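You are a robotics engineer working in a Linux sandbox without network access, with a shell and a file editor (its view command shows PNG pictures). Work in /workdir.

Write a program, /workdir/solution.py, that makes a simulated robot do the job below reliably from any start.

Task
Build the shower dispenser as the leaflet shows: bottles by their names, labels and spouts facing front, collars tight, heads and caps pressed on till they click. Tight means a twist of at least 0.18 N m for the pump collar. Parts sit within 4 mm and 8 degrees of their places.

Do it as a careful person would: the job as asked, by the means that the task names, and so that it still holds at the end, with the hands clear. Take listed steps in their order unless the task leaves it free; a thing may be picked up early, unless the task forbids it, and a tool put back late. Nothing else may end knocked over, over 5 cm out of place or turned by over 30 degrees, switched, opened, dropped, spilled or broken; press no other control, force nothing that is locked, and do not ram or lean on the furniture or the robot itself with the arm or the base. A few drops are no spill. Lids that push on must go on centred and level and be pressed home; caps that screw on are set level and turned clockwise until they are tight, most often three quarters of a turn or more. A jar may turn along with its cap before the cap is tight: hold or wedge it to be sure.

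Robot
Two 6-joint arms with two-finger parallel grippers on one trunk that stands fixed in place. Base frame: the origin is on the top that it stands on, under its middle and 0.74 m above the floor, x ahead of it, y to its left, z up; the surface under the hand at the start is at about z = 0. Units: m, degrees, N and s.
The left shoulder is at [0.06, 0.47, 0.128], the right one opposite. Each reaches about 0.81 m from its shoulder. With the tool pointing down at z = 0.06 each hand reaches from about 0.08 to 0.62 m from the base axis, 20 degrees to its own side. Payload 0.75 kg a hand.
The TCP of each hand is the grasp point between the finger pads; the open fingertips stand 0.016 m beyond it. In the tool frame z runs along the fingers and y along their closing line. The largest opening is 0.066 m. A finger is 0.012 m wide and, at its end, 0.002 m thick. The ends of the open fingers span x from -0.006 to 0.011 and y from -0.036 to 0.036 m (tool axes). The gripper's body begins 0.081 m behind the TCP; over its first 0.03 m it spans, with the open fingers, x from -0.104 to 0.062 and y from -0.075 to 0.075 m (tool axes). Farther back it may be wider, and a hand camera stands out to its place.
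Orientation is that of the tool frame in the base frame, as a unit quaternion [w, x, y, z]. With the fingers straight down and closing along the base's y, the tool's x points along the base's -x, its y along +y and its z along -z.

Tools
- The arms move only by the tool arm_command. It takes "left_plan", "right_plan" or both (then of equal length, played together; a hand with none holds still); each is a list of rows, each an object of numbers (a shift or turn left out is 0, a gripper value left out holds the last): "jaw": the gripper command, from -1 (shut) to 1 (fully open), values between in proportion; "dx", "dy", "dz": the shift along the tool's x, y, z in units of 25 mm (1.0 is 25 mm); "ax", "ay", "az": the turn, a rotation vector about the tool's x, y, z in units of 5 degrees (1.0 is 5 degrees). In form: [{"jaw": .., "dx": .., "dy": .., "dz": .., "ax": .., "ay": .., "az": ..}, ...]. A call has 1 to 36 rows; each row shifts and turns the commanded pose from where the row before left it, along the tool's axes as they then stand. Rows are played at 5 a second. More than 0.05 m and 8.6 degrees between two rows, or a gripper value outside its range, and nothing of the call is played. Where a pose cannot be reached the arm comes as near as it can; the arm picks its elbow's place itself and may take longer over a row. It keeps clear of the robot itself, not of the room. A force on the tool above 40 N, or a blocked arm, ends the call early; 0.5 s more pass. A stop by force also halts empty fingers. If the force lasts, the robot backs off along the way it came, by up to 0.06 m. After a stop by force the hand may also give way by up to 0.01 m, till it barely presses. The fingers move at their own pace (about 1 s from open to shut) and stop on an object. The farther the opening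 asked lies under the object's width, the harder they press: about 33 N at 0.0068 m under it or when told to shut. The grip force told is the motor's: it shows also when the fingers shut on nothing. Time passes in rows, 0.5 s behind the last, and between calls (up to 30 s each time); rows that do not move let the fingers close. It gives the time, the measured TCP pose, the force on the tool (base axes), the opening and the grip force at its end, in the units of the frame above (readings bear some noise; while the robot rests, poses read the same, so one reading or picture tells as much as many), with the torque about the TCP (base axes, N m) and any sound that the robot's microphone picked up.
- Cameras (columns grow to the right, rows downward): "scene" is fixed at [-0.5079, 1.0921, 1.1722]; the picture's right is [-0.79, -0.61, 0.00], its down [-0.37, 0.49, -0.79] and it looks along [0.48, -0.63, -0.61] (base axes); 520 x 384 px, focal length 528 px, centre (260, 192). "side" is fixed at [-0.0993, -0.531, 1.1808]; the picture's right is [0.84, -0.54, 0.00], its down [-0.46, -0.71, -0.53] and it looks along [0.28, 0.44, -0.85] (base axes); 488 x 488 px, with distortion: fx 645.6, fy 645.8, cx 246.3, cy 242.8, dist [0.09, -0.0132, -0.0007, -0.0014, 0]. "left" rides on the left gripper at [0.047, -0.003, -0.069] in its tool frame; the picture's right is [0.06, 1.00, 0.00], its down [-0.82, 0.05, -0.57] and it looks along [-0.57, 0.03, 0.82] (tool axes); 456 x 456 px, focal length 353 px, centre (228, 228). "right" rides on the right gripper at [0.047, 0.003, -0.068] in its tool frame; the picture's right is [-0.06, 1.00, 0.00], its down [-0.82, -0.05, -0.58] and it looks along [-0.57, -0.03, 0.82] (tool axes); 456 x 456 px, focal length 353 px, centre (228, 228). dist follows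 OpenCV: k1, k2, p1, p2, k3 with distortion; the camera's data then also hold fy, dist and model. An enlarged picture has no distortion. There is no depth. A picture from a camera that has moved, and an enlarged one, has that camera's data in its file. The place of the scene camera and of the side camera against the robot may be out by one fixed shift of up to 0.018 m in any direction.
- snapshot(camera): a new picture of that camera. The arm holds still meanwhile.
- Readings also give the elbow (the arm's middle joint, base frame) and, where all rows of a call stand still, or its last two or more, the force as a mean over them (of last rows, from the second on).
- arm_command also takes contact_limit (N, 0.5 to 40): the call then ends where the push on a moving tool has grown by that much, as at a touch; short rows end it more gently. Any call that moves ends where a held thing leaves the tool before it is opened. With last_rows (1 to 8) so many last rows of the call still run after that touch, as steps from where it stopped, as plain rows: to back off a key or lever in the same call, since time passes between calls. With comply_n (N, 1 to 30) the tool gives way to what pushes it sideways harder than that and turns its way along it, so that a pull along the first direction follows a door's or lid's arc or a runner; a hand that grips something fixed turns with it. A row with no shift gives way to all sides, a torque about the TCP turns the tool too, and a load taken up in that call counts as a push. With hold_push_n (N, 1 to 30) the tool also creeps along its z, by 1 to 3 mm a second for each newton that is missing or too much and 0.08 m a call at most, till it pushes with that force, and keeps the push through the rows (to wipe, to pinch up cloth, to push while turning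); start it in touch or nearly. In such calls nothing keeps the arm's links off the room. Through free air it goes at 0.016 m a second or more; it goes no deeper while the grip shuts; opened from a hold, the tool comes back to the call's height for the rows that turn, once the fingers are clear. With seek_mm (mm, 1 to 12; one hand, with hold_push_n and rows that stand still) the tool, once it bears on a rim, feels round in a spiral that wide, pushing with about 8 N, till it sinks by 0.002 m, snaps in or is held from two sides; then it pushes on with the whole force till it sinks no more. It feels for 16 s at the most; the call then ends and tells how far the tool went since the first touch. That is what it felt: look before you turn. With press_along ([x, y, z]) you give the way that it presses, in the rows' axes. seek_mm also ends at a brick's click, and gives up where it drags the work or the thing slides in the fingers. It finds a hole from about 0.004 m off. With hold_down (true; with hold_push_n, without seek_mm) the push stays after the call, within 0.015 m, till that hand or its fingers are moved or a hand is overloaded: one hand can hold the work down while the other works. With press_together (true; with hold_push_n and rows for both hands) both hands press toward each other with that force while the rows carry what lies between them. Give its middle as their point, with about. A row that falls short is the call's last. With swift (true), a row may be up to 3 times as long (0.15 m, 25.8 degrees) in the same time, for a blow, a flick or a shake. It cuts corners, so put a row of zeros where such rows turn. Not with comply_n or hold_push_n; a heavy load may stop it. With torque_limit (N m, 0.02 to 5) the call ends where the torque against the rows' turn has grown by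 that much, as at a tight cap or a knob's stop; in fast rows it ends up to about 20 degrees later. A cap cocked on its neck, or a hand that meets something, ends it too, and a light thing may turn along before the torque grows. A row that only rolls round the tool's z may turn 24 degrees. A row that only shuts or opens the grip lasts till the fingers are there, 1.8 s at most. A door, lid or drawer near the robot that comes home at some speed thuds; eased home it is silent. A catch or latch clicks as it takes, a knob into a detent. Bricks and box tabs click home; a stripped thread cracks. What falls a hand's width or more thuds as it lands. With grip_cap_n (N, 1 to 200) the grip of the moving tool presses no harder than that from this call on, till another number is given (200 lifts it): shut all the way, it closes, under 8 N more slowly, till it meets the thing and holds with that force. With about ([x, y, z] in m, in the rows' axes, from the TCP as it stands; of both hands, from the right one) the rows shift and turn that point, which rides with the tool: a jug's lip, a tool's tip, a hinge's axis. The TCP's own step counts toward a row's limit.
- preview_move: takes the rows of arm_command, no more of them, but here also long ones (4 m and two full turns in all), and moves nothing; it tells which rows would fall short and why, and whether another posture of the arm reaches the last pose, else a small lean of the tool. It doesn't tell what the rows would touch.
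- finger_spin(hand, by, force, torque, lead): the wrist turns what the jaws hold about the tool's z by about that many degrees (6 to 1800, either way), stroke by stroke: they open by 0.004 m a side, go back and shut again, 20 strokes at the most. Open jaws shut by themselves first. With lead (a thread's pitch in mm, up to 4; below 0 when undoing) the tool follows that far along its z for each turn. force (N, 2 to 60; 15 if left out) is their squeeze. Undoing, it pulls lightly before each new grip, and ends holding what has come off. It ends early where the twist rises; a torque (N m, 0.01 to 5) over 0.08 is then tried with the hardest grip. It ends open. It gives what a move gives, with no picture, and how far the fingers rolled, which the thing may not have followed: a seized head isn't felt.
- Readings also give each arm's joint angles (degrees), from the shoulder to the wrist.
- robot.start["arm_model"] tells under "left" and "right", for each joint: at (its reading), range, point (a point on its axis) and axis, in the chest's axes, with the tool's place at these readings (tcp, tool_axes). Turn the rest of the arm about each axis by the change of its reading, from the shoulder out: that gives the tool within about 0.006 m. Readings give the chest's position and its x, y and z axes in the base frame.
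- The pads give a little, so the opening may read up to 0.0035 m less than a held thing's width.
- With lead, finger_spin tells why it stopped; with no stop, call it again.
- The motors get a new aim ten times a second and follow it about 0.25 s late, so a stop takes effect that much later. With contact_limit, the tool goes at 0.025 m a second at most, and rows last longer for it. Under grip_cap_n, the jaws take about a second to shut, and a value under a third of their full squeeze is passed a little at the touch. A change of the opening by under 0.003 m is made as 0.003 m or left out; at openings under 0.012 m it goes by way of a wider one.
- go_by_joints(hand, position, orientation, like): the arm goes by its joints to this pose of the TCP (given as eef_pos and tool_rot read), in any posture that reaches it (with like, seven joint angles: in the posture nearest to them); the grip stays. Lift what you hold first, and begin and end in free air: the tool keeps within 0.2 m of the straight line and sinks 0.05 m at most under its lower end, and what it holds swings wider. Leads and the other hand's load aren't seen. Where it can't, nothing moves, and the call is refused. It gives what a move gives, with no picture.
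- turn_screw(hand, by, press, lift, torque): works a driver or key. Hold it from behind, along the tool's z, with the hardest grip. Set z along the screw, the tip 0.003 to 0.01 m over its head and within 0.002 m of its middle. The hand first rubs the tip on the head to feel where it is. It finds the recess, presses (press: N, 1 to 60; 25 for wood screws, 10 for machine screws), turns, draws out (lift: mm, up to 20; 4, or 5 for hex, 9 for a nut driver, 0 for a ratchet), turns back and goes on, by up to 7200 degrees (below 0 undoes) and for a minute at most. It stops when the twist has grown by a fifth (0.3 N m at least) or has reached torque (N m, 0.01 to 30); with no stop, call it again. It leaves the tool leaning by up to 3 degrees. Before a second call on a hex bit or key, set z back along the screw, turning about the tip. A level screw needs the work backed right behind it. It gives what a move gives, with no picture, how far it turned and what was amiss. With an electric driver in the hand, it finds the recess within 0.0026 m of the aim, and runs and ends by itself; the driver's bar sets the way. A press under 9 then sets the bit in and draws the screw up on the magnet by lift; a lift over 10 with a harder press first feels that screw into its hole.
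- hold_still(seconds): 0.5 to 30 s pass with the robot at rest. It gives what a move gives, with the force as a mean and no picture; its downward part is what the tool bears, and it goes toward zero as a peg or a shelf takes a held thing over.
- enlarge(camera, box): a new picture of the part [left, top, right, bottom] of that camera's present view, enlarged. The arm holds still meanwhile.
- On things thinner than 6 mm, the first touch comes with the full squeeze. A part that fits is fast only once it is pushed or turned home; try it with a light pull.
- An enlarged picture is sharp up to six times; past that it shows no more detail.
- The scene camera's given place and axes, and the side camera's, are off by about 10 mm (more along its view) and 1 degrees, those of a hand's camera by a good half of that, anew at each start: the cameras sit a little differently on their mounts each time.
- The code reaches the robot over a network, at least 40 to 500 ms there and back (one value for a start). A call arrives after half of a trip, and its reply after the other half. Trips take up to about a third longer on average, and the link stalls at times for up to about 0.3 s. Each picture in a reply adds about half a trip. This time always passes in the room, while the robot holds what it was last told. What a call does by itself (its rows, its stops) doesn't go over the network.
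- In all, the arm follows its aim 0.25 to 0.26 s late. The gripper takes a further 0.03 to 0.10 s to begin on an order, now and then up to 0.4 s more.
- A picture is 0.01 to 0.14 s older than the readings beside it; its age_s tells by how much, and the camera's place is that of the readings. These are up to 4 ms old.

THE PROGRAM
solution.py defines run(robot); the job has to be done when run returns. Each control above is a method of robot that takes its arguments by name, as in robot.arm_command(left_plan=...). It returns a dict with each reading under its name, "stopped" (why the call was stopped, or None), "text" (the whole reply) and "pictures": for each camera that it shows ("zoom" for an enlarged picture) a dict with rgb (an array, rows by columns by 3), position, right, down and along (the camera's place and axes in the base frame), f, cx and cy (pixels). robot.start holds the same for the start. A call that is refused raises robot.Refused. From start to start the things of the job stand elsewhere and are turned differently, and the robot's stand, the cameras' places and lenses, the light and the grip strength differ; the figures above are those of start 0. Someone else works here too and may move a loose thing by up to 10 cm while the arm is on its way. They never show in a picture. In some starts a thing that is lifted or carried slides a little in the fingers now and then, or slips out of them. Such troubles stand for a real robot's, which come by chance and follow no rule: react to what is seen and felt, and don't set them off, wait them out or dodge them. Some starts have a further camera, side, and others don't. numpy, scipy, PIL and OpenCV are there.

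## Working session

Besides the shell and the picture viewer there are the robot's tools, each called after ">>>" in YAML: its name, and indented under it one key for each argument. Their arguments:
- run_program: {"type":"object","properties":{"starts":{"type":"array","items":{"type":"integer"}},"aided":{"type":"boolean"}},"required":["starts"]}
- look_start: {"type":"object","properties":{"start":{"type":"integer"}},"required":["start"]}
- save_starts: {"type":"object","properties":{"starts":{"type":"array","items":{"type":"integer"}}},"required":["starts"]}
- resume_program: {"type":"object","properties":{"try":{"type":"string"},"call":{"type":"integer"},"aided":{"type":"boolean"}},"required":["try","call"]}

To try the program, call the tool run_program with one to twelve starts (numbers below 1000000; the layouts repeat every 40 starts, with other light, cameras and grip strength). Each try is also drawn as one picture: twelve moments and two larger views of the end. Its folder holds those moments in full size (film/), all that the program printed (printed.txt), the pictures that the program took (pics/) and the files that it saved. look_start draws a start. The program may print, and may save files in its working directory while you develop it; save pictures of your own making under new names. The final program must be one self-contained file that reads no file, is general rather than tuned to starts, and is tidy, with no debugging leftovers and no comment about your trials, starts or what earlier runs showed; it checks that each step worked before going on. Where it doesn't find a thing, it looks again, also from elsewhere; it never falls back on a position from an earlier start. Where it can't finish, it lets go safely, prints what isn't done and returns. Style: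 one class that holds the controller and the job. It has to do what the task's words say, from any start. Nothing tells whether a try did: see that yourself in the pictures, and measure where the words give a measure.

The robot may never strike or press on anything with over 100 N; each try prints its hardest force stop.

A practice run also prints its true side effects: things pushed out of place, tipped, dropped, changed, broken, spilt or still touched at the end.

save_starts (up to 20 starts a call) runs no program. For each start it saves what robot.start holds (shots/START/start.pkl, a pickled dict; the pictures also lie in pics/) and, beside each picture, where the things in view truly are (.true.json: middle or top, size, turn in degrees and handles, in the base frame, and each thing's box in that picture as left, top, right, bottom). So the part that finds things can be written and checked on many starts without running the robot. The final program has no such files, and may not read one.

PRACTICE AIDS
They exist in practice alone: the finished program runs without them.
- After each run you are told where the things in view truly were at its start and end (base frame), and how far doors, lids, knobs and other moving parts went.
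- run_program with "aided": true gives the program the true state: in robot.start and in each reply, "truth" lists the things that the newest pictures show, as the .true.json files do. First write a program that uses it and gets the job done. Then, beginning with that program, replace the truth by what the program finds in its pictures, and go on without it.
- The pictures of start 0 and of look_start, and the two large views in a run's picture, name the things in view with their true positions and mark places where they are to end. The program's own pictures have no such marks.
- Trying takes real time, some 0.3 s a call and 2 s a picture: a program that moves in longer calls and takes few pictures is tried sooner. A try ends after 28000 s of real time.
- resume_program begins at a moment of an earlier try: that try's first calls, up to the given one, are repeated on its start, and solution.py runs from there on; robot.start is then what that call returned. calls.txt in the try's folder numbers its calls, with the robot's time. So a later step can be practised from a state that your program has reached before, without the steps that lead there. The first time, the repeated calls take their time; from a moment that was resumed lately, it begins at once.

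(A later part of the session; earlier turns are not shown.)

```bash
cd /workdir && sed -n 304,374p src/40_job.py && cat src/22_parts.py src/24_kinds.py src/35_motion.py src/37_planning.py
```

```text
    def check_grip(self, arm, view):
        """See how the held part sits in the fingers; it may have slid or swung."""
        part, tool = arm.held, self.tool(arm)
        form, spread = part.kind.form, (0.001, 0.001, 0.001, 1, 1, 1)
        swung = [tool @ at(*PADS) @ turn(1, angle) @ at(*-PADS) @ part.in_hand for angle in range(-24, 25, 4)]
        if part.kind is PUMP_HEAD:
            swung += [tool @ part.in_hand @ turn(2, yaw) for yaw in range(-30, 31, 3)]
        still, *slid = [best_fit(view, form, [], start, spread) for start in
                        [tool @ part.in_hand] + slide(view, form, swung, tool[:3, [0, 2]].T, 0.012)[:4]]
        still.quality += 0.1
        part.in_hand = inverse(tool) @ max([still, *slid], key=lambda found: found.quality).pose

    # -- handling

    def allows(self, hold):
        """Whether the robot, which keeps clear of itself, would go to a hold."""
        self.make_room(hold.arm)
        way = np.linspace(hold.arm.command, hold.q, 9)
        preview = self.robot.preview_move(**{hold.arm.name + "_plan": [row(*step) for step in zip(way, way[1:])]})
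        return "last pose" not in preview["text"]

    def best_pair(self, starts, ends, limit):
        """The cheapest pair of holds that the robot allows, if it costs less than limit."""
        for cost, *pair in pairs(starts, ends):
            if cost >= limit:
                break
            for hold in pair:
                if hold.allowed is None:
                    hold.allowed = self.allows(hold)
            if all(hold.allowed for hold in pair):
                return cost, pair
        return np.inf, None

    def plan(self, part, goal):
        """A hold to take a part by, how it is turned when set down, and where: at goal or on the way."""
        kind, others = part.kind, self.obstacles(part)
        here = holds(self.arms, kind, part.pose, kind.entry + 0.03, others)
        there = holds(self.arms, kind, goal, kind.lift, others)
        for sort, hold in here.items():
            hold.cost += 0.3 * part.tried.count(sort)
        (least, chosen), place, detour = self.best_pair(here, there, np.inf), goal, 2 if kind.clicks else 5
        if least > detour + 1:
            stations = free_spots(self.arms, kind, others)[:40]
            if kind is SOAP_PUMP:
                stations = [self.base @ seat for seat in kind.seats if self.in_seat(seat) is None]
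            for station in stations:
                between = holds(self.arms, kind, station, kind.entry + 0.03, others)
                cost, pair = self.best_pair(here, between, least - detour)
                cost += detour + self.best_pair(between, there, least - detour - cost)[0] if pair else 0
                if cost < least:
                    least, chosen, place = cost, pair, station
                if least < detour + 1.5:
                    break
        if chosen is None:
            raise RuntimeError(f"no arm can bring the {kind.name} to its place")
        part.tried.append(chosen[0].sort)
        return chosen[0], turn(2, chosen[1].heading - chosen[0].heading), place

    def still_there(self, view, part, slack):
        """Whether a view shows a part about where it is thought to be; its pose is brought up to date."""
        others, before = self.obstacles(part), part.pose
        found = examine(view, part.kind, before, others, slack)
        doubtful = found.sure < 0.45 or abs(overhang(view, part.kind, found.pose, others)) > 0.005
        part.lost = doubtful and not (part.vouched and found.quality > 0.5)
        if not part.lost:
            part.pose = found.pose
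        return not part.lost and apart(part.pose, before) < 0.008

    def take(self, part, hold):
        """Grip a part and lift it. Tells whether it was still where the hold was planned for."""

# Parts stand upright in their frames, turned as they are to end: labels and spouts toward -x.


def rounded_square(half, corner, z):
    flat = half - corner
    quarter = np.vstack([line((half, -flat, z), (half, flat, z), 7), ring(flat, flat, z, corner, 16)[1:4]])
    return np.vstack([np.c_[apply(side, quarter[:, :3]), apply(side, quarter[:, 3:6]), quarter[:, 6]]
                      for side in SIDES])


SIDES = [turn(2, yaw) for yaw in (0, 90, 180, 270)]
BOTTLE = shape(
    [rounded_square(0.0227, 0.009, 0), rounded_square(0.02, 0.008, 0.088),
     ring(0, 0, 0.112, 0.0102, 24, -1), ring(0, 0, 0.112, 0.0114, 16)],
    [box(-0.023, 0.023, -0.014, 0.014, 0.003, 0.083), box(-0.014, 0.014, -0.023, 0.023, 0.003, 0.083),
     box(-0.0175, 0.0175, -0.0175, 0.0175, 0.003, 0.0878)],
    [rod((0, 0, 0.088), (0, 0, 0.112), 0.0114), rod((0, 0, 0.094), (0, 0, 0.108), 0.012, 6),
     *[rod(*apply(side, [(0.014, 0.014, 0.003), (0.014, 0.014, 0.083)]), 0.009, 14) for side in SIDES],
     *[rod(*apply(side, [(0.0186, -0.013, 0.083), (0.0186, 0.013, 0.083)]), 0.0044, 12) for side in SIDES]])
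GRID = shape([rectangle(-0.013, 0.013, -0.095, 0.095, z, 10, 30, 1) for z in (0.0005, 0.0135)]
             + [rectangle(-0.009, 0.009, y - 0.001, y + 0.001, 0.014, 1, 1, -1)
                for y in np.arange(-0.084, 0.085, 0.008)],
             [box(-0.013, 0.013, -0.095, 0.095, 0.0005, 0.0135)])
BAR = shape([rectangle(-0.02, 0.02, -0.124, 0.124, 0.008, 8, 50)]
            + [ring(0, y, 0.008, 0.0135, 24) for y in (-PITCH, 0, PITCH)]
            + [ring(0, y, 0.008, 0.0042, 10) for y in (-POST, POST)],
            [box(-0.02, 0.02, -0.124, 0.124, 0, 0.008)])
CAP = shape([ring(0, 0, 0, 0.00886, 20), ring(0, 0, 0.014, 0.00886, 20), ring(0, 0, 0.016, 0.0069, 16)],
            rods=[rod((0, 0, 0), (0, 0, 0.014), 0.00886, 4), rod((0, 0, 0.014), (0, 0, 0.016), 0.0069)])
FLANGE = 0.097
PUMP = shape([ring(0, 0, FLANGE, 0.0115, 24, -1), ring(0, 0, FLANGE + 0.002, 0.0115, 24, -1),
              ring(0, 0, 0.116, 0.006, 10), ring(0, 0, 0.117, 0.003, 8), ring(0, 0, 0.1257, 0.003, 10)],
             rods=[rod((0, 0, 0), (0, 0, 0.069), 0.002, 12), rod((0, 0, 0.069), (0, 0, FLANGE), 0.007, 10),
                   rod((0, 0, FLANGE), (0, 0, FLANGE + 0.002), 0.0115),
                   rod((0, 0, FLANGE + 0.002), (0, 0, 0.116), 0.006, 6, -1),
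                   rod((0, 0, 0.117), (0, 0, 0.1257), 0.003, 5)])
COLLAR = shape([ring(0, 0, 0.016, 0.015, 24), ring(0, 0, 0.016, 0.0067, 24)],
               rods=[rod((0, 0, 0), (0, 0, 0.016), 0.016)])
HEAD = shape([ring(0, 0, 0, 0.0105, 20, -1), ring(0, 0, 0.015, 0.0105, 20, -1),
              ring(0, 0, 0.018, 0.009, 20),
              *[rectangle(-0.0395, -0.011, -0.0037, 0.0037, z, 10, 3, -1) for z in (0.0115, 0.017)]],
             [box(-0.0395, -0.01, -0.0037, 0.0037, 0.0115, 0.017)],
             [rod((0, 0, 0), (0, 0, 0.015), 0.0105, 4, -1), rod((0, 0, 0.015), (0, 0, 0.018), 0.009)])
RACK_TOP = 0.108
RACK = shape([rectangle(-0.04, 0.04, -0.085, 0.085, z, 8, 16) for z in (0, 0.006)]
             + [rectangle(-0.025, 0.025, -0.085, 0.085, RACK_TOP, 8, 24)]
             + [line((x, y, 0.006), (x, y, RACK_TOP), 10) for x in (-0.025, 0.025) for y in (-0.085, 0.085)],
             [box(-0.04, 0.04, -0.085, 0.085, 0, 0.006), box(-0.025, 0.025, -0.085, 0.085, 0.006, RACK_TOP)])
LEAFLET = shape([line((0, -0.21, 0), (0, 0.21, 0), 40),
                 *[line((0, y, 0), (0, y, 0.297), 30) for y in (-0.21, 0.21)]],
                [box(0, 0.02, -0.21, 0.21, 0, 0.3)])
MAST = shape(rods=[rod((0, 0, 0), (0, 0, 0.052), 0.048), rod((0, 0, 0.052), (0, 0, 0.125), 0.04),
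                   rod((-0.012, 0, 0.125), (-0.16, 0, 0.57), 0.02)])
ARM_FOOT = shape(boxes=[box(-0.2, 0, -0.1, 0.1, 0, 0.07)], rods=[rod((0, 0, 0), (0, 0, 0.02), 0.105),
                                                                rod((0, 0, 0), (0, 0, 0.15), 0.075)])


def kind(name, form, colour, period, seats=(), **handling):
    """A kind of thing, with the turn that leaves it the same and its seats on the base.

    width: how wide it is where it is gripped; tip: how high the fingertips then stand on it;
    headings: the ways it can be gripped. Heights over its seat: lift, to which it is carried;
    entry, at which it may first touch; rest, at which it waits to be pressed or screwed home.
    """
    usual = dict(headings=range(0, 360, min(period, 180)), yaws=(0, period), lift=0.045, rest=0.0,
                 stances=[np.eye(4)], clicks=False)
    return Record(name=name, form=form, colour=colour, period=period, seats=seats, **{**usual, **handling})


def make_part(kind, pose, rack=None, hole=None):
    """A thing on the table. It is lost while its place is unknown, vouched for once a search has
    found it where it was thought to be, and fast once it is fixed in its seat."""
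    return Record(kind=kind, pose=pose, lost=pose is None, vouched=False, seat=None, fast=False,
                  rack=rack, home=rack, hole=hole, in_hand=None, tried=[])


FLOOR, NECK = 0.022, 0.134
POCKETS = (PITCH, 0, -PITCH)
DRIP_GRID = kind("drip grid", GRID, "pale", 180, [at(TROUGH, 0, FLOOR)], width=0.026, tip=0.0075, entry=0.006)
SHAMPOO, CONDITIONER, SHOWER_GEL = BOTTLES = [
    kind(name + " bottle", BOTTLE, colour, 360, [at(0, y, FLOOR)], yaws=(0, 90),
         width=0.046, tip=0.06, lift=0.125, entry=0.013)
    for name, colour, y in zip(("shampoo", "conditioner", "shower gel"), ("amber", "pale", "teal"), POCKETS)]
LOCK_BAR = kind("lock bar", BAR, "pale", 180, [at(z=0.111)], width=0.04, tip=0.0015, entry=0.023)
LOCK_CAP = kind("lock cap", CAP, "red", 15, [at(0, y, 0.119) for y in (POST, -POST)],
                width=0.018, tip=0.003, entry=0.01, rest=0.001, clicks=True)
SOAP_PUMP = kind("pump", PUMP, None, 15, [at(0, y, NECK - FLANGE) for y in POCKETS],
                 width=0.012, tip=0.1015, lift=0.112, entry=FLANGE)
PUMP_COLLAR = kind("pump collar", COLLAR, "pale", 15, [at(0, y, 0.123) for y in POCKETS],
                   width=0.032, tip=0.003, lift=0.06, entry=0.034, rest=0.009)
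PUMP_HEAD = kind("pump head", HEAD, "black", 360, [at(0, y, 0.153) for y in POCKETS],
                 headings=[heading for heading in range(0, 360, 15) if abs(heading % 180 - 90) <= 30],
                 width=0.021, tip=0.002, entry=0.01, rest=0.005, clicks=True)
PUMP_RACK = kind("pump rack", RACK, "amber", 180)
RACK_HOLES = [at(0, y, RACK_TOP - FLANGE) for y in (-0.05, 0, 0.05)]
LEAFLET_STAND = kind("leaflet", LEAFLET, "pale", 360, yaws=(-45, 45), stances=[turn(1, 28)])
STEPS = [DRIP_GRID, *BOTTLES[::-1], LOCK_BAR, LOCK_CAP, SOAP_PUMP, PUMP_COLLAR, PUMP_HEAD]

# ------------------------------------------------------------------ motion

OPEN, JAW_ROOM = 0.066, 0.016
JITTER = np.array([0.06, 0.05, 0.08, 0.2, 0.2, 0.2])  # degrees of change that do not count as a move
# The robot stops solving for its joints once it is near; a shiver of the wrist makes it finish.
SHIVER = [{"az": 0.15}, {"az": -0.3}, {"az": 0.15}]
REST = [{"dz": 0.0}]
STIFFNESS = np.array([0.72, 4.0, 8.0, 1.0, 1.7, 0.3])  # N m per degree, for each joint


def make_arm(name, start):
    side = 1 if name == "left" else -1
    pose = read_pose(start, name)
    arm = Record(name=name, side=side, shoulder=np.array([0.06, 0.47 * side, 0.128]),
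                 mount=inverse(pose) @ camera_frame(start["pictures"][name]), error=0 * ERROR_SPREAD,
                 sightings=[], direction=np.zeros(6), bias=np.zeros(6), opening=OPEN, held=None,
                 parked=False)
    arm.q = arm.command = backward(at(*-arm.shoulder) @ pose)
    return arm


def lead(q, direction):
    """Degrees by which each joint's command must lead it, against gravity and friction."""
    upper, fore = np.sin(np.radians([q[1] + CRANK, q[1] + q[2]]))
    gravity = np.array([0, -1.0 * (upper + 0.6 * fore), -0.35 * fore, 0, 0, 0])
    return gravity + direction * [0.07, 0.62 + 0.5 * upper, 0.26, 0.03, 0.08, 0.0]


def outlook(arm, inward, radius, height, lean=0.0):
    """Posture with the arm swung inward by so many degrees and the hand looking outward."""
    swing = -arm.side * inward
    return backward(turn(2, swing) @ hand_pose((radius, 0, height - arm.shoulder[2]), 0, lean))


def straight(arm, start, end):
    """Postures that take the tool along a line."""
    step = untwist(inverse(start) @ end)
    count = 2 + int(norm(step[:3]) / 0.02)
    return [motor_angles(arm, start @ twist(step * t)) for t in np.linspace(0, 1, count)[1:]]


def paced(way, speed):
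    """One posture per row along a way, easing in and out."""
    way = np.array(way)
    steps = np.diff(way, axis=0)
    effort = []
    for q, step in zip(way, steps):
        rates = [untwist(inverse(forward(q + t * step)) @ forward(q + (t + 0.01) * step)) * 100
                 for t in (0, 0.5, 1)]
        effort.append(max(max(norm(rate[:3]) * 5 / speed, norm(rate[3:]) / 0.11) for rate in rates))
    marks = np.cumsum([0] + effort)
    count = int(marks[-1]) + 2
    pace = np.r_[0.5, np.ones(count - 2), 0.5]
    return np.array([np.interp(np.cumsum(pace) * marks[-1] / pace.sum(), marks, joint)
                     for joint in way.T]).T


def row(start, end):
    step = untwist(inverse(forward(start)) @ forward(end))
    values = np.r_[step[:3] / 0.025, np.degrees(step[3:]) / 5]
    return dict(zip(("dx", "dy", "dz", "ax", "ay", "az"), values.tolist()))


def short_rows(start, end):
    """Rows from one posture to another, none of them longer than a row may be."""
    step = untwist(inverse(forward(start)) @ forward(end))
    if norm(step[:3]) < 0.048 and math.degrees(norm(step[3:])) < 8.3:
        return [row(start, end)]
    return short_rows(start, (start + end) / 2) + short_rows((start + end) / 2, end)


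def gaze(arm, target, roll, lean, distance, lowest, aim=27):
    """A posture from which the camera sees target, aim degrees off the line of the fingers."""
    toward = bearing(target - arm.shoulder)
    sight = arm.mount[:3, 3] + distance * turn(1, -aim)[:3, 2]
    for more in range(0, 70, 3):
        pose = hand_pose(target, toward + roll, lean + more, toward) @ at(*-sight)
        pose[2, 3] = max(pose[2, 3], lowest)
        if within_reach(motor_angles(arm, pose)):
            return motor_angles(arm, pose)
    return None


# ---------------------------------------------------------------- planning

# Balls (x, y, z, radius in the tool's frame) that amply cover the hand's rail, cameras and wrist.
HAND_BALLS = np.array([*[(x, y, -0.1, 0.026) for x in (-0.012, 0.012) for y in np.linspace(-0.06, 0.06, 7)],
                       (0.052, 0, -0.08, 0.022), (0.045, 0, -0.105, 0.026), (-0.045, 0, -0.12, 0.031),
                       (-0.08, 0, -0.12, 0.038), (0, 0, -0.15, 0.05), (0, 0, -0.2, 0.046)])
PADS = np.array([0.0033, 0, 0.0113])  # where the fingers hold a part, in the tool's frame
TIPS = FINGER_TIP.mean(0) * [1, 0, 1]


def grasp(kind, heading, lean):
    """The tool's pose in the frame of a part; at heading 0 the fingers close along its x."""
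    pads = kind.tip + 0.005 * (math.cos(math.radians(lean)) + abs(math.sin(math.radians(lean))))
    return hand_pose((0, 0, pads), heading + 90, lean) @ at(*-PADS)


def poke(arm, point):
    """The most upright pose of the tool that has the tips of the shut fingers on a point."""
    toward = bearing(point - arm.shoulder)
    for lean in range(0, 45, 3):
        pose = hand_pose(point, toward + 90 * arm.side, lean, toward) @ at(*-TIPS)
        if motor_angles(arm, at(z=0.03) @ pose)[2] > 42:
            break
    return pose


def arm_balls(arm, q, opening):
    """Balls that cover the forearm, the hand and its fingers, in the room."""
    balls = [HAND_BALLS]
    for side in (1, -1):
        tip, root = finger_corners(opening, side)
        balls += [np.c_[tip + t * (root - tip), np.zeros(4)] for t in (0, 0.2, 0.45, 0.7, 1)]
        balls += [[(0, side * (opening / 2 + 0.016), z, 0.024)] for z in (-0.05, -0.072)]
    balls = np.vstack(balls)
    balls[:, :3] = apply(tool_pose(arm, q), balls[:, :3])
    elbow = (stand_pose(arm, arm.error) @ elbow_pose(q + arm.error[OFFSETS]))[:3, 3]
    return np.vstack([balls, np.linspace(balls[len(HAND_BALLS) - 1], [*elbow, 0.046], 7)[1:]])


def clearances(obstacles, balls):
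    """For each set of balls, its least distance from the obstacles."""
    flat = np.reshape(balls, (-1, 4))
    gaps = np.ones(len(flat))
    for form, pose in obstacles:
        points = apply(inverse(pose), flat[:, :3])
        near = ((points > form.bounds[0] - 0.08) & (points < form.bounds[1] + 0.08)).all(1)
        gaps[near] = np.minimum(gaps[near], distance(form, points[near]) - flat[near, 3])
    return gaps.reshape(len(balls), -1).min(1) if len(balls) else gaps


def holds(arms, kind, pose, lift, obstacles):
    """The ways to hold a part that stands at pose and to lift it, the best of each sort.

    A part that is taken by a hold of one sort can be set down by any other of that sort.
    """
    found = []
    for arm, heading, lean in itertools.product(arms, kind.headings, range(-40, 41, 10)):
        if norm(pose[:2, 3] - arm.shoulder[:2]) < 0.75:
            tool = pose @ grasp(kind, heading, lean)
            low = motor_angles(arm, tool)
            if within_reach(low) and within_reach(high := motor_angles(arm, at(z=lift) @ tool)):
                strain = (max(0, 55 - high[2], low[2] - 140) / 30 + abs(low[3]) / 150
                          + max(0, 35 - low[4]) / 20 + max(0, abs(low[5]) - 130) / 60)
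                found.append(Record(arm=arm, heading=heading, lean=lean, q=low, cost=(lean / 30) ** 2 + strain,
                                    sort=(arm.name, heading % kind.period, lean), allowed=None))
    gaps = clearances(obstacles, [arm_balls(hold.arm, hold.q, kind.width + JAW_ROOM) for hold in found])
    for hold, gap in zip(found, gaps):
        hold.cost += (max(0, 0.008 - gap) / 0.004) ** 2 if gap > 0.001 else np.inf
    return {hold.sort: hold for hold in sorted(found, key=lambda hold: -hold.cost) if hold.cost < np.inf}


def pairs(first, second):
    """All pairs of holds of one sort with their cost, the cheapest first."""
    return sorted(((first[sort].cost + second[sort].cost, first[sort], second[sort])
                   for sort in first if sort in second), key=lambda pair: pair[0])


def free_spots(arms, kind, obstacles):
    """Poses in which a part could be put down on the table between the arms, the handiest first."""
    yaws = range(0, min(kind.period, 360), 45)
    spots = [at(x, y, 0, yaw) for x in np.arange(0.1, 0.45, 0.04) for y in np.arange(-0.32, 0.33, 0.04)
             for yaw in yaws]
    body = filling(kind.form, 0.008)
    gaps = clearances(obstacles, [np.c_[apply(spot, body), np.zeros(len(body))] for spot in spots])
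    ranks = [max(norm(spot[:2, 3] - arm.shoulder[:2]) for arm in arms) - 2 * min(gap, 0.06)
             for spot, gap in zip(spots, gaps)]
    return [spots[i] for i in np.argsort(ranks) if gaps[i] > 0.025]


def gaps_along(arm, postures, obstacles):
    """For each posture, the least distance of the arm and its load from the obstacles."""
    return clearances(obstacles, [
        np.vstack([arm_balls(arm, q, arm.opening), np.pad(apply(tool_pose(arm, q), load(arm)), [(0, 0), (0, 1)])])
        for q in postures])


def load(arm):
    """Points that cover what an arm holds, in the tool's frame."""
    if not arm.held:
        return np.zeros((0, 3))
    spans = [np.linspace(low, high, 2 + int((high - low) / 0.012)) for low, high in arm.held.kind.form.bounds.T]
    return apply(arm.held.in_hand, np.reshape(np.meshgrid(*spans), (3, -1)).T)


def raised(arm, q, height):
    """Postures that take the tool straight up to a height, as far as the arm allows."""
    tool = tool_pose(arm, q)
    way = straight(arm, tool, at(z=max(height - tool[2, 3], 0)) @ tool)
    return [np.clip(posture, LOWEST, HIGHEST) for posture in way]


def route(arm, goal, obstacles):
    """A way from the arm's posture to another: up, across and down, clear of the obstacles."""
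    hang = load(arm)[:, 2].max(initial=TIPS[2])
    across = apart(tool_pose(arm, arm.q), tool_pose(arm, goal)) + 0.002 * abs(goal - arm.q)[3:].max()
    scored = []
    for height, tuck in itertools.product((0, 0.14, 0.2, 0.25, 0.3), (0, 0.5)):
        if height or across < 0.06:
            up, down = raised(arm, arm.q, height + hang), raised(arm, goal, height + hang)[::-1]
            middle = (up[-1] + down[0]) / 2
            middle[[1, 2, 4]] += tuck * (outlook(arm, 0, 0.25, min(height + hang, 0.32)) - middle)[[1, 2, 4]]
            way = [*up, middle, *down, goal]
            steps = [*up, *np.linspace(up[-1], middle, 12), *np.linspace(middle, down[0], 12), *down]
            gaps = gaps_along(arm, steps, obstacles)
            risk = ((0.03 - gaps[len(up):-len(down)]).clip(0) / 0.01) ** 2
            scored.append((risk.max() + 10 * (gaps.min() < 0.002) + 3 * height + tuck, way))
            if scored[-1][0] < 3 * height + tuck + 0.1:
                break
    return min(scored, key=lambda item: item[0])[1]
```

```bash
cd /workdir && cat src/00_head.py src/10_geometry.py src/20_shapes.py; cat dev/lg.sh; ls runs | tail -20
```

```text
"""Builds the shower dispenser with two arms and their hand cameras."""
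import itertools
import math
from types import SimpleNamespace as Record

import cv2
import numpy as np
from numpy.linalg import inv, norm, solve
from scipy.spatial.transform import Rotation


# ---------------------------------------------------------------- geometry


def turn(axis, degrees):
    """Pose that turns about the x (0), y (1) or z (2) axis."""
    c, s = math.cos(math.radians(degrees)), math.sin(math.radians(degrees))
    i, j = (axis + 1) % 3, (axis + 2) % 3
    pose = np.eye(4)
    pose[i, i], pose[i, j], pose[j, i], pose[j, j] = c, -s, s, c
    return pose


def at(x=0.0, y=0.0, z=0.0, yaw=0.0):
    pose = turn(2, yaw)
    pose[:3, 3] = x, y, z
    return pose


def frame(rotation, position):
    pose = np.eye(4)
    pose[:3, :3], pose[:3, 3] = rotation[:3, :3], position
    return pose


def inverse(pose):
    return frame(pose[:3, :3].T, -pose[:3, :3].T @ pose[:3, 3])


def apply(pose, points):
    return np.asarray(points) @ pose[:3, :3].T + pose[:3, 3]


def twist(x):
    """Pose from a shift and a rotation vector."""
    return frame(cv2.Rodrigues(np.asarray(x[3:], float))[0], x[:3])


def untwist(pose):
    return np.concatenate([pose[:3, 3], Rotation.from_matrix(pose[:3, :3]).as_rotvec()])


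def bearing(vector):
    return math.degrees(math.atan2(vector[1], vector[0]))


def wrap(degrees):
    return (degrees + 180) % 360 - 180


def tilt(pose):
    return math.degrees(math.acos(np.clip(pose[2, 2], -1, 1)))


def apart(a, b):
    """Level distance between two poses."""
    return norm(a[:2, 3] - b[:2, 3])


def hand_pose(position, heading, lean=0.0, toward=None):
    """Fingers down, the camera looking along heading, the fingers leant toward a bearing."""
    toward = heading if toward is None else toward
    return at(*position, toward) @ turn(1, -lean) @ turn(2, heading - toward) @ turn(1, 180)


# -------------------------------------------------------------- kinematics

UPPER_ARM, FOREARM, HAND, CRANK = 0.30585, 0.3, 0.1997, 11.227
LOWEST = np.array([-150, -85, 32, -130, 14, -168])
HIGHEST = np.array([150, 66, 170, 130, 122, 168])

# What an arm's readings leave out: joint offsets, sag of shoulder, elbow and wrist, the shift
# of its stand, the shift and turn of its camera, the slant of its stand and the skew of its elbow.
OFFSETS, SAG, STAND, MOUNT = slice(0, 6), slice(6, 9), slice(9, 12), slice(12, 18)
SLANT_X, SLANT_Y, SKEW = 18, 19, 20
ERROR_SPREAD = np.array([5, 1.5, 1.5, 3, 3, 3, 0.5, 0.5, 0.5, 0.05, 0.05, 0.01,
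                         0.006, 0.006, 0.012, 0.012, 0.012, 0.012, 0.3, 0.3, 0.3])


def elbow_pose(q):
    return turn(2, q[0]) @ turn(1, q[1] + CRANK) @ at(z=UPPER_ARM)


def forward(q, skew=0.0):
    """Pose of the tool, seen from the shoulder, at these joint angles."""
    fore = elbow_pose(q) @ turn(0, skew) @ turn(1, q[2] - CRANK) @ at(z=FOREARM, yaw=q[3])
    return fore @ turn(1, q[4]) @ at(z=HAND, yaw=q[5])


def backward(pose):
    """Joint angles for a tool pose seen from the shoulder; out of reach, the arm is straight."""
    wrist = pose[:3, 3] - HAND * pose[:3, 2]
    span = min(norm(wrist), UPPER_ARM + FOREARM - 1e-6)
    bend = math.acos((span**2 - UPPER_ARM**2 - FOREARM**2) / (2 * UPPER_ARM * FOREARM))
    rise = math.acos((span**2 + UPPER_ARM**2 - FOREARM**2) / (2 * UPPER_ARM * span))
    waist = bearing(wrist)
    shoulder = math.degrees(math.atan2(math.hypot(*wrist[:2]), wrist[2]) - rise) - CRANK
    elbow = math.degrees(bend) + CRANK
    rest = (turn(2, waist) @ turn(1, shoulder + elbow))[:3, :3].T @ pose[:3, :3]
    return np.array([waist, shoulder, elbow, bearing(rest[:, 2]), tilt(rest),
                     bearing([-rest[2, 0], rest[2, 1]])])


def joint_errors(q, error):
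    upper, fore, hand = np.sin(np.radians([q[1] + CRANK, q[1] + q[2], q[1] + q[2] + q[4]]))
    sag = error[SAG] * [upper + 0.6 * fore, fore + 0.2 * hand, hand]
    return error[OFFSETS] + [0, sag[0], sag[1], 0, sag[2], 0]


def stand_pose(arm, error):
    return at(*(arm.shoulder + error[STAND])) @ turn(0, error[SLANT_X]) @ turn(1, error[SLANT_Y])


def tool_pose(arm, q, error=None):
    """Where the tool truly is when the motors read q."""
    error = arm.error if error is None else error
    return stand_pose(arm, error) @ forward(q + joint_errors(q, error), error[SKEW])


def camera_mount(arm, error=None):
    return arm.mount @ twist((arm.error if error is None else error)[MOUNT])


def motor_angles(arm, pose):
    """What the motors read when the tool is truly at this pose."""
    q = backward(inverse(stand_pose(arm, arm.error)) @ pose)
    q = q - wrap(backward(forward(q, arm.error[SKEW])) - q)
    return q - joint_errors(q - arm.error[OFFSETS], arm.error)


def within_reach(q):
    return bool((q > LOWEST).all() and (q < HIGHEST).all())


def read_pose(reading, name):
    w, x, y, z = reading[name + "_tool_rot"]
    return frame(Rotation.from_quat([x, y, z, w]).as_matrix(), reading[name + "_eef_pos"])


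def jacobian(arm, q, point):
    """Shift (m) and turn (rad) of a point of the tool, in the room, per degree of each joint."""
    here = tool_pose(arm, q) @ at(*point)
    steps = [untwist(inverse(here) @ tool_pose(arm, q + 0.01 * e) @ at(*point)) for e in np.eye(6)]
    return np.kron(np.eye(2), here[:3, :3]) @ np.array(steps).T / 0.01


def calibrate(arm, base):
    """Fit the arm's errors to its camera's sightings of the base and of its own fingers."""
    def misfit(error):
        mount = camera_mount(arm, error)
        rows = []
        for q, seen, weight in arm.sightings:
            camera = mount if q is None else inverse(base) @ tool_pose(arm, q, error) @ mount
            rows.append(weight @ untwist(camera @ seen))
        return np.array(rows)

    for _ in range(4):
        now = misfit(arm.error)
        trust = 1 / np.sqrt(1 + (now**2).sum(1, keepdims=True) / 25)
        slope = np.array([((misfit(arm.error + 1e-4 * step) - now) * trust).ravel() / 1e-4
                          for step in np.diag(ERROR_SPREAD)]).T
        pull = slope.T @ (now * trust).ravel() + arm.error / ERROR_SPREAD
        arm.error = arm.error - ERROR_SPREAD * solve(slope.T @ slope + np.eye(len(pull)), pull)
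    return norm(misfit(arm.error), axis=1)


# ------------------------------------------------------------------ shapes
# A shape has solids (boxes and rods), which hide and obstruct, and edges to look for in
# pictures: rows of a point, its tangent and a sign. With sign 1 the side left of the
# tangent (the inside of a loop seen from above) is the brighter, with -1 the darker.


def line(a, b, count, sign=0):
    a, b = np.array(a, float), np.array(b, float)
    points = a + (b - a) * (np.arange(count)[:, None] + 0.5) / count
    return np.hstack([points, np.tile([*(b - a) / norm(b - a), sign], (count, 1))])


def rectangle(x0, x1, y0, y1, z, along_x, along_y, sign=0):
    corners = [(x0, y0, z), (x1, y0, z), (x1, y1, z), (x0, y1, z), (x0, y0, z)]
    return np.vstack([line(corners[i], corners[i + 1], along_y if i % 2 else along_x, sign)
                      for i in range(4)])


def ring(x, y, z, radius, count, sign=0):
    angle = np.arange(count) * 2 * np.pi / count
    c, s, one = np.cos(angle), np.sin(angle), np.ones(count)
    return np.c_[x + radius * c, y + radius * s, z * one, -s, c, 0 * one, sign * one]


def box(x0, x1, y0, y1, z0, z1):
    return np.array([[x0, y0, z0], [x1, y1, z1]])


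def rod(a, b, radius, count=0, sign=0):
    """A cylinder from a to b, with so many points on either side of its outline."""
    return np.array(a, float), np.array(b, float), radius, count, sign


def shape(edges=(), boxes=(), rods=()):
    girths = [radius * np.sqrt(1 - ((b - a) / norm(b - a)) ** 2) for a, b, radius, _, _ in rods]
    corners = np.vstack([*boxes, *[end + side * girth for part, girth in zip(rods, girths)
                                   for end in part[:2] for side in (1, -1)], *[e[:, :3] for e in edges]])
    return Record(edges=np.vstack([np.zeros((0, 7)), *edges]), boxes=list(boxes), rods=list(rods),
                  bounds=np.array([corners.min(0), corners.max(0)]))


def joined(members):
    """One shape from shapes and the places that they are shifted to."""
    return shape([form.edges + np.r_[shift, np.zeros(4)] for form, shift in members],
                 [solid + shift for form, shift in members for solid in form.boxes],
                 [(a + shift, b + shift, *rest) for form, shift in members for a, b, *rest in form.rods])


def detail(form, centre, radius):
    """The same solids, with only the edges near a point."""
    return shape([form.edges[norm(form.edges[:, :3] - centre, axis=1) < radius]], form.boxes,
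                 [(a, b, girth, count * (norm((a + b) / 2 - centre) < radius), sign)
                  for a, b, girth, count, sign in form.rods])


def outline(form, eye):
    """All edges of a shape as seen from eye, hidden or not."""
    edges = [form.edges]
    for a, b, radius, count, sign in form.rods:
        if count:
            axis = (b - a) / norm(b - a)
            toward = eye - a - axis * ((eye - a) @ axis)
            near = min(radius / norm(toward), 1)
            toward /= norm(toward)
            aside = math.sqrt(1 - near**2) * np.cross(axis, toward)
            right, left = radius * (near * toward + aside), radius * (near * toward - aside)
            edges += [line(a + right, b + right, count, sign), line(b + left, a + left, count, sign)]
    return np.vstack(edges)


def hidden(form, eye, points, margin):
    """Which points the shape, grown by margin, hides from eye."""
    rays = points - eye + 1e-10
    result = np.zeros(len(points), bool)
    for low, high in form.boxes:
        t0, t1 = (low - margin - eye) / rays, (high + margin - eye) / rays
        result |= np.minimum(t0, t1).max(1).clip(0) < np.maximum(t0, t1).min(1).clip(None, 1)
    for a, b, radius, _, _ in form.rods:
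        axis = (b - a) / norm(b - a)
        rise, height = rays @ axis, (eye - a) @ axis
        across, offset = rays - rise[:, None] * axis, eye - a - height * axis
        square, dot = (across**2).sum(1), across @ offset
        root = np.sqrt((dot**2 - square * (offset @ offset - (radius + margin) ** 2)).clip(0))
        t0, t1 = (-margin - height) / rise, (norm(b - a) + margin - height) / rise
        enter = np.maximum((-dot - root) / square, np.minimum(t0, t1)).clip(0)
        result |= enter < np.minimum((root - dot) / square, np.maximum(t0, t1)).clip(None, 1)
    return result


def distance(form, points):
    """How far each point lies outside the shape's solids."""
    result = np.full(len(points), np.inf)
    beyond = [np.maximum(low - points, points - high) for low, high in form.boxes]
    for a, b, radius, _, _ in form.rods:
        axis, offset = (b - a) / norm(b - a), points - (a + b) / 2
        height = offset @ axis
        across = norm(offset - height[:, None] * axis, axis=1)
        beyond.append(np.stack([across - radius, abs(height) - norm(b - a) / 2], 1))
    for gaps in beyond:
        result = np.minimum(result, norm(gaps.clip(0), axis=1) + gaps.max(1).clip(None, 0))
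    return result


# The base's frame lies on the table under the middle pocket, x to the back, y to the left.
DECK, KERB, RIM, SHOULDER, PIN = 0.021, 0.027, 0.034, 0.11, 0.1286
PITCH, POST, TROUGH = 0.072, 0.113, -0.056
BASE = shape(
    [rectangle(-0.0777, 0.0376, -0.1247, 0.1247, DECK, 20, 40),
     *[line((0.0376, y, 0.003), (-0.0777, y, 0.003), 10) for y in (-0.1247, 0.1247)],
     rectangle(-0.074, -0.038, -0.1, 0.1, KERB, 4, 16, 1),
     *[rectangle(-0.028, 0.028, y - 0.028, y + 0.028, RIM, 8, 8, 1) for y in (-PITCH, 0, PITCH)],
     *[ring(0, y, z, r, 10) for y in (-POST, POST) for z, r in ((SHOULDER, 0.0058), (PIN, 0.0034))]],
    [box(-0.0777, 0.0376, -0.1247, 0.1247, 0.003, DECK), box(-0.074, -0.038, -0.1, 0.1, DECK, KERB),
     *[box(-0.028, 0.028, y - 0.028, y + 0.028, DECK, RIM) for y in (-PITCH, 0, PITCH)]],
    [*[rod((0, y, DECK), (0, y, SHOULDER), 0.0058, 16) for y in (-POST, POST)],
     *[rod((0, y, SHOULDER), (0, y, PIN), 0.0034, 6) for y in (-POST, POST)]])

# Corners of a finger (tool x, outward from its pad, tool z): at its tip and at its root.
FINGER_TIP = np.array([[-0.0011, -0.0001, 0.0163], [0.0085, -0.0001, 0.0163],
                       [0.0085, 0.002, 0.0163], [-0.0011, 0.002, 0.0163]])
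FINGER_ROOT = np.array([[-0.0183, 0.0047, -0.03], [0.0177, 0.0047, -0.03],
                        [0.0177, 0.0225, -0.03], [-0.0183, 0.0225, -0.03]])


def finger_corners(opening, side):
    return [(corners + [0, opening / 2, 0]) * [1, side, 1] for corners in (FINGER_TIP, FINGER_ROOT)]


def finger_shape(opening):
    edges = []
    for side in (1, -1):
        tip, root = finger_corners(opening, side)
        for a, b, count in ((root[2], tip[2], 30), (tip[1], tip[0], 10), (tip[0], root[0], 30)):
            edges.append(line(a, b, count, -side))
    return shape(edges)

#!/bin/bash
# lg.sh RUN : notable lines
for d in /workdir/runs/$1_start${2:-*}; do echo "== $(basename $d)"; grep -E "TROUBLE|OVERHANG|VERDICT|SEARCH|found|BLOCKED|SLID|RELAY|STOP|SHORT|HEARD|FAILED|DONE|CRASH|Error|real" $d/log.txt | grep -vE "HEARD snap|STOP.*(torque|twist)" | cut -c1-${W:-140} | head -${N:-14}; done
027_start0
028_start0
029_start0
029_start5
030_start0
030_start5
031_start5
032_start0
032_start1
032_start10
032_start11
032_start2
032_start3
032_start4
032_start5
032_start6
032_start7
032_start8
032_start9
033_start8
```

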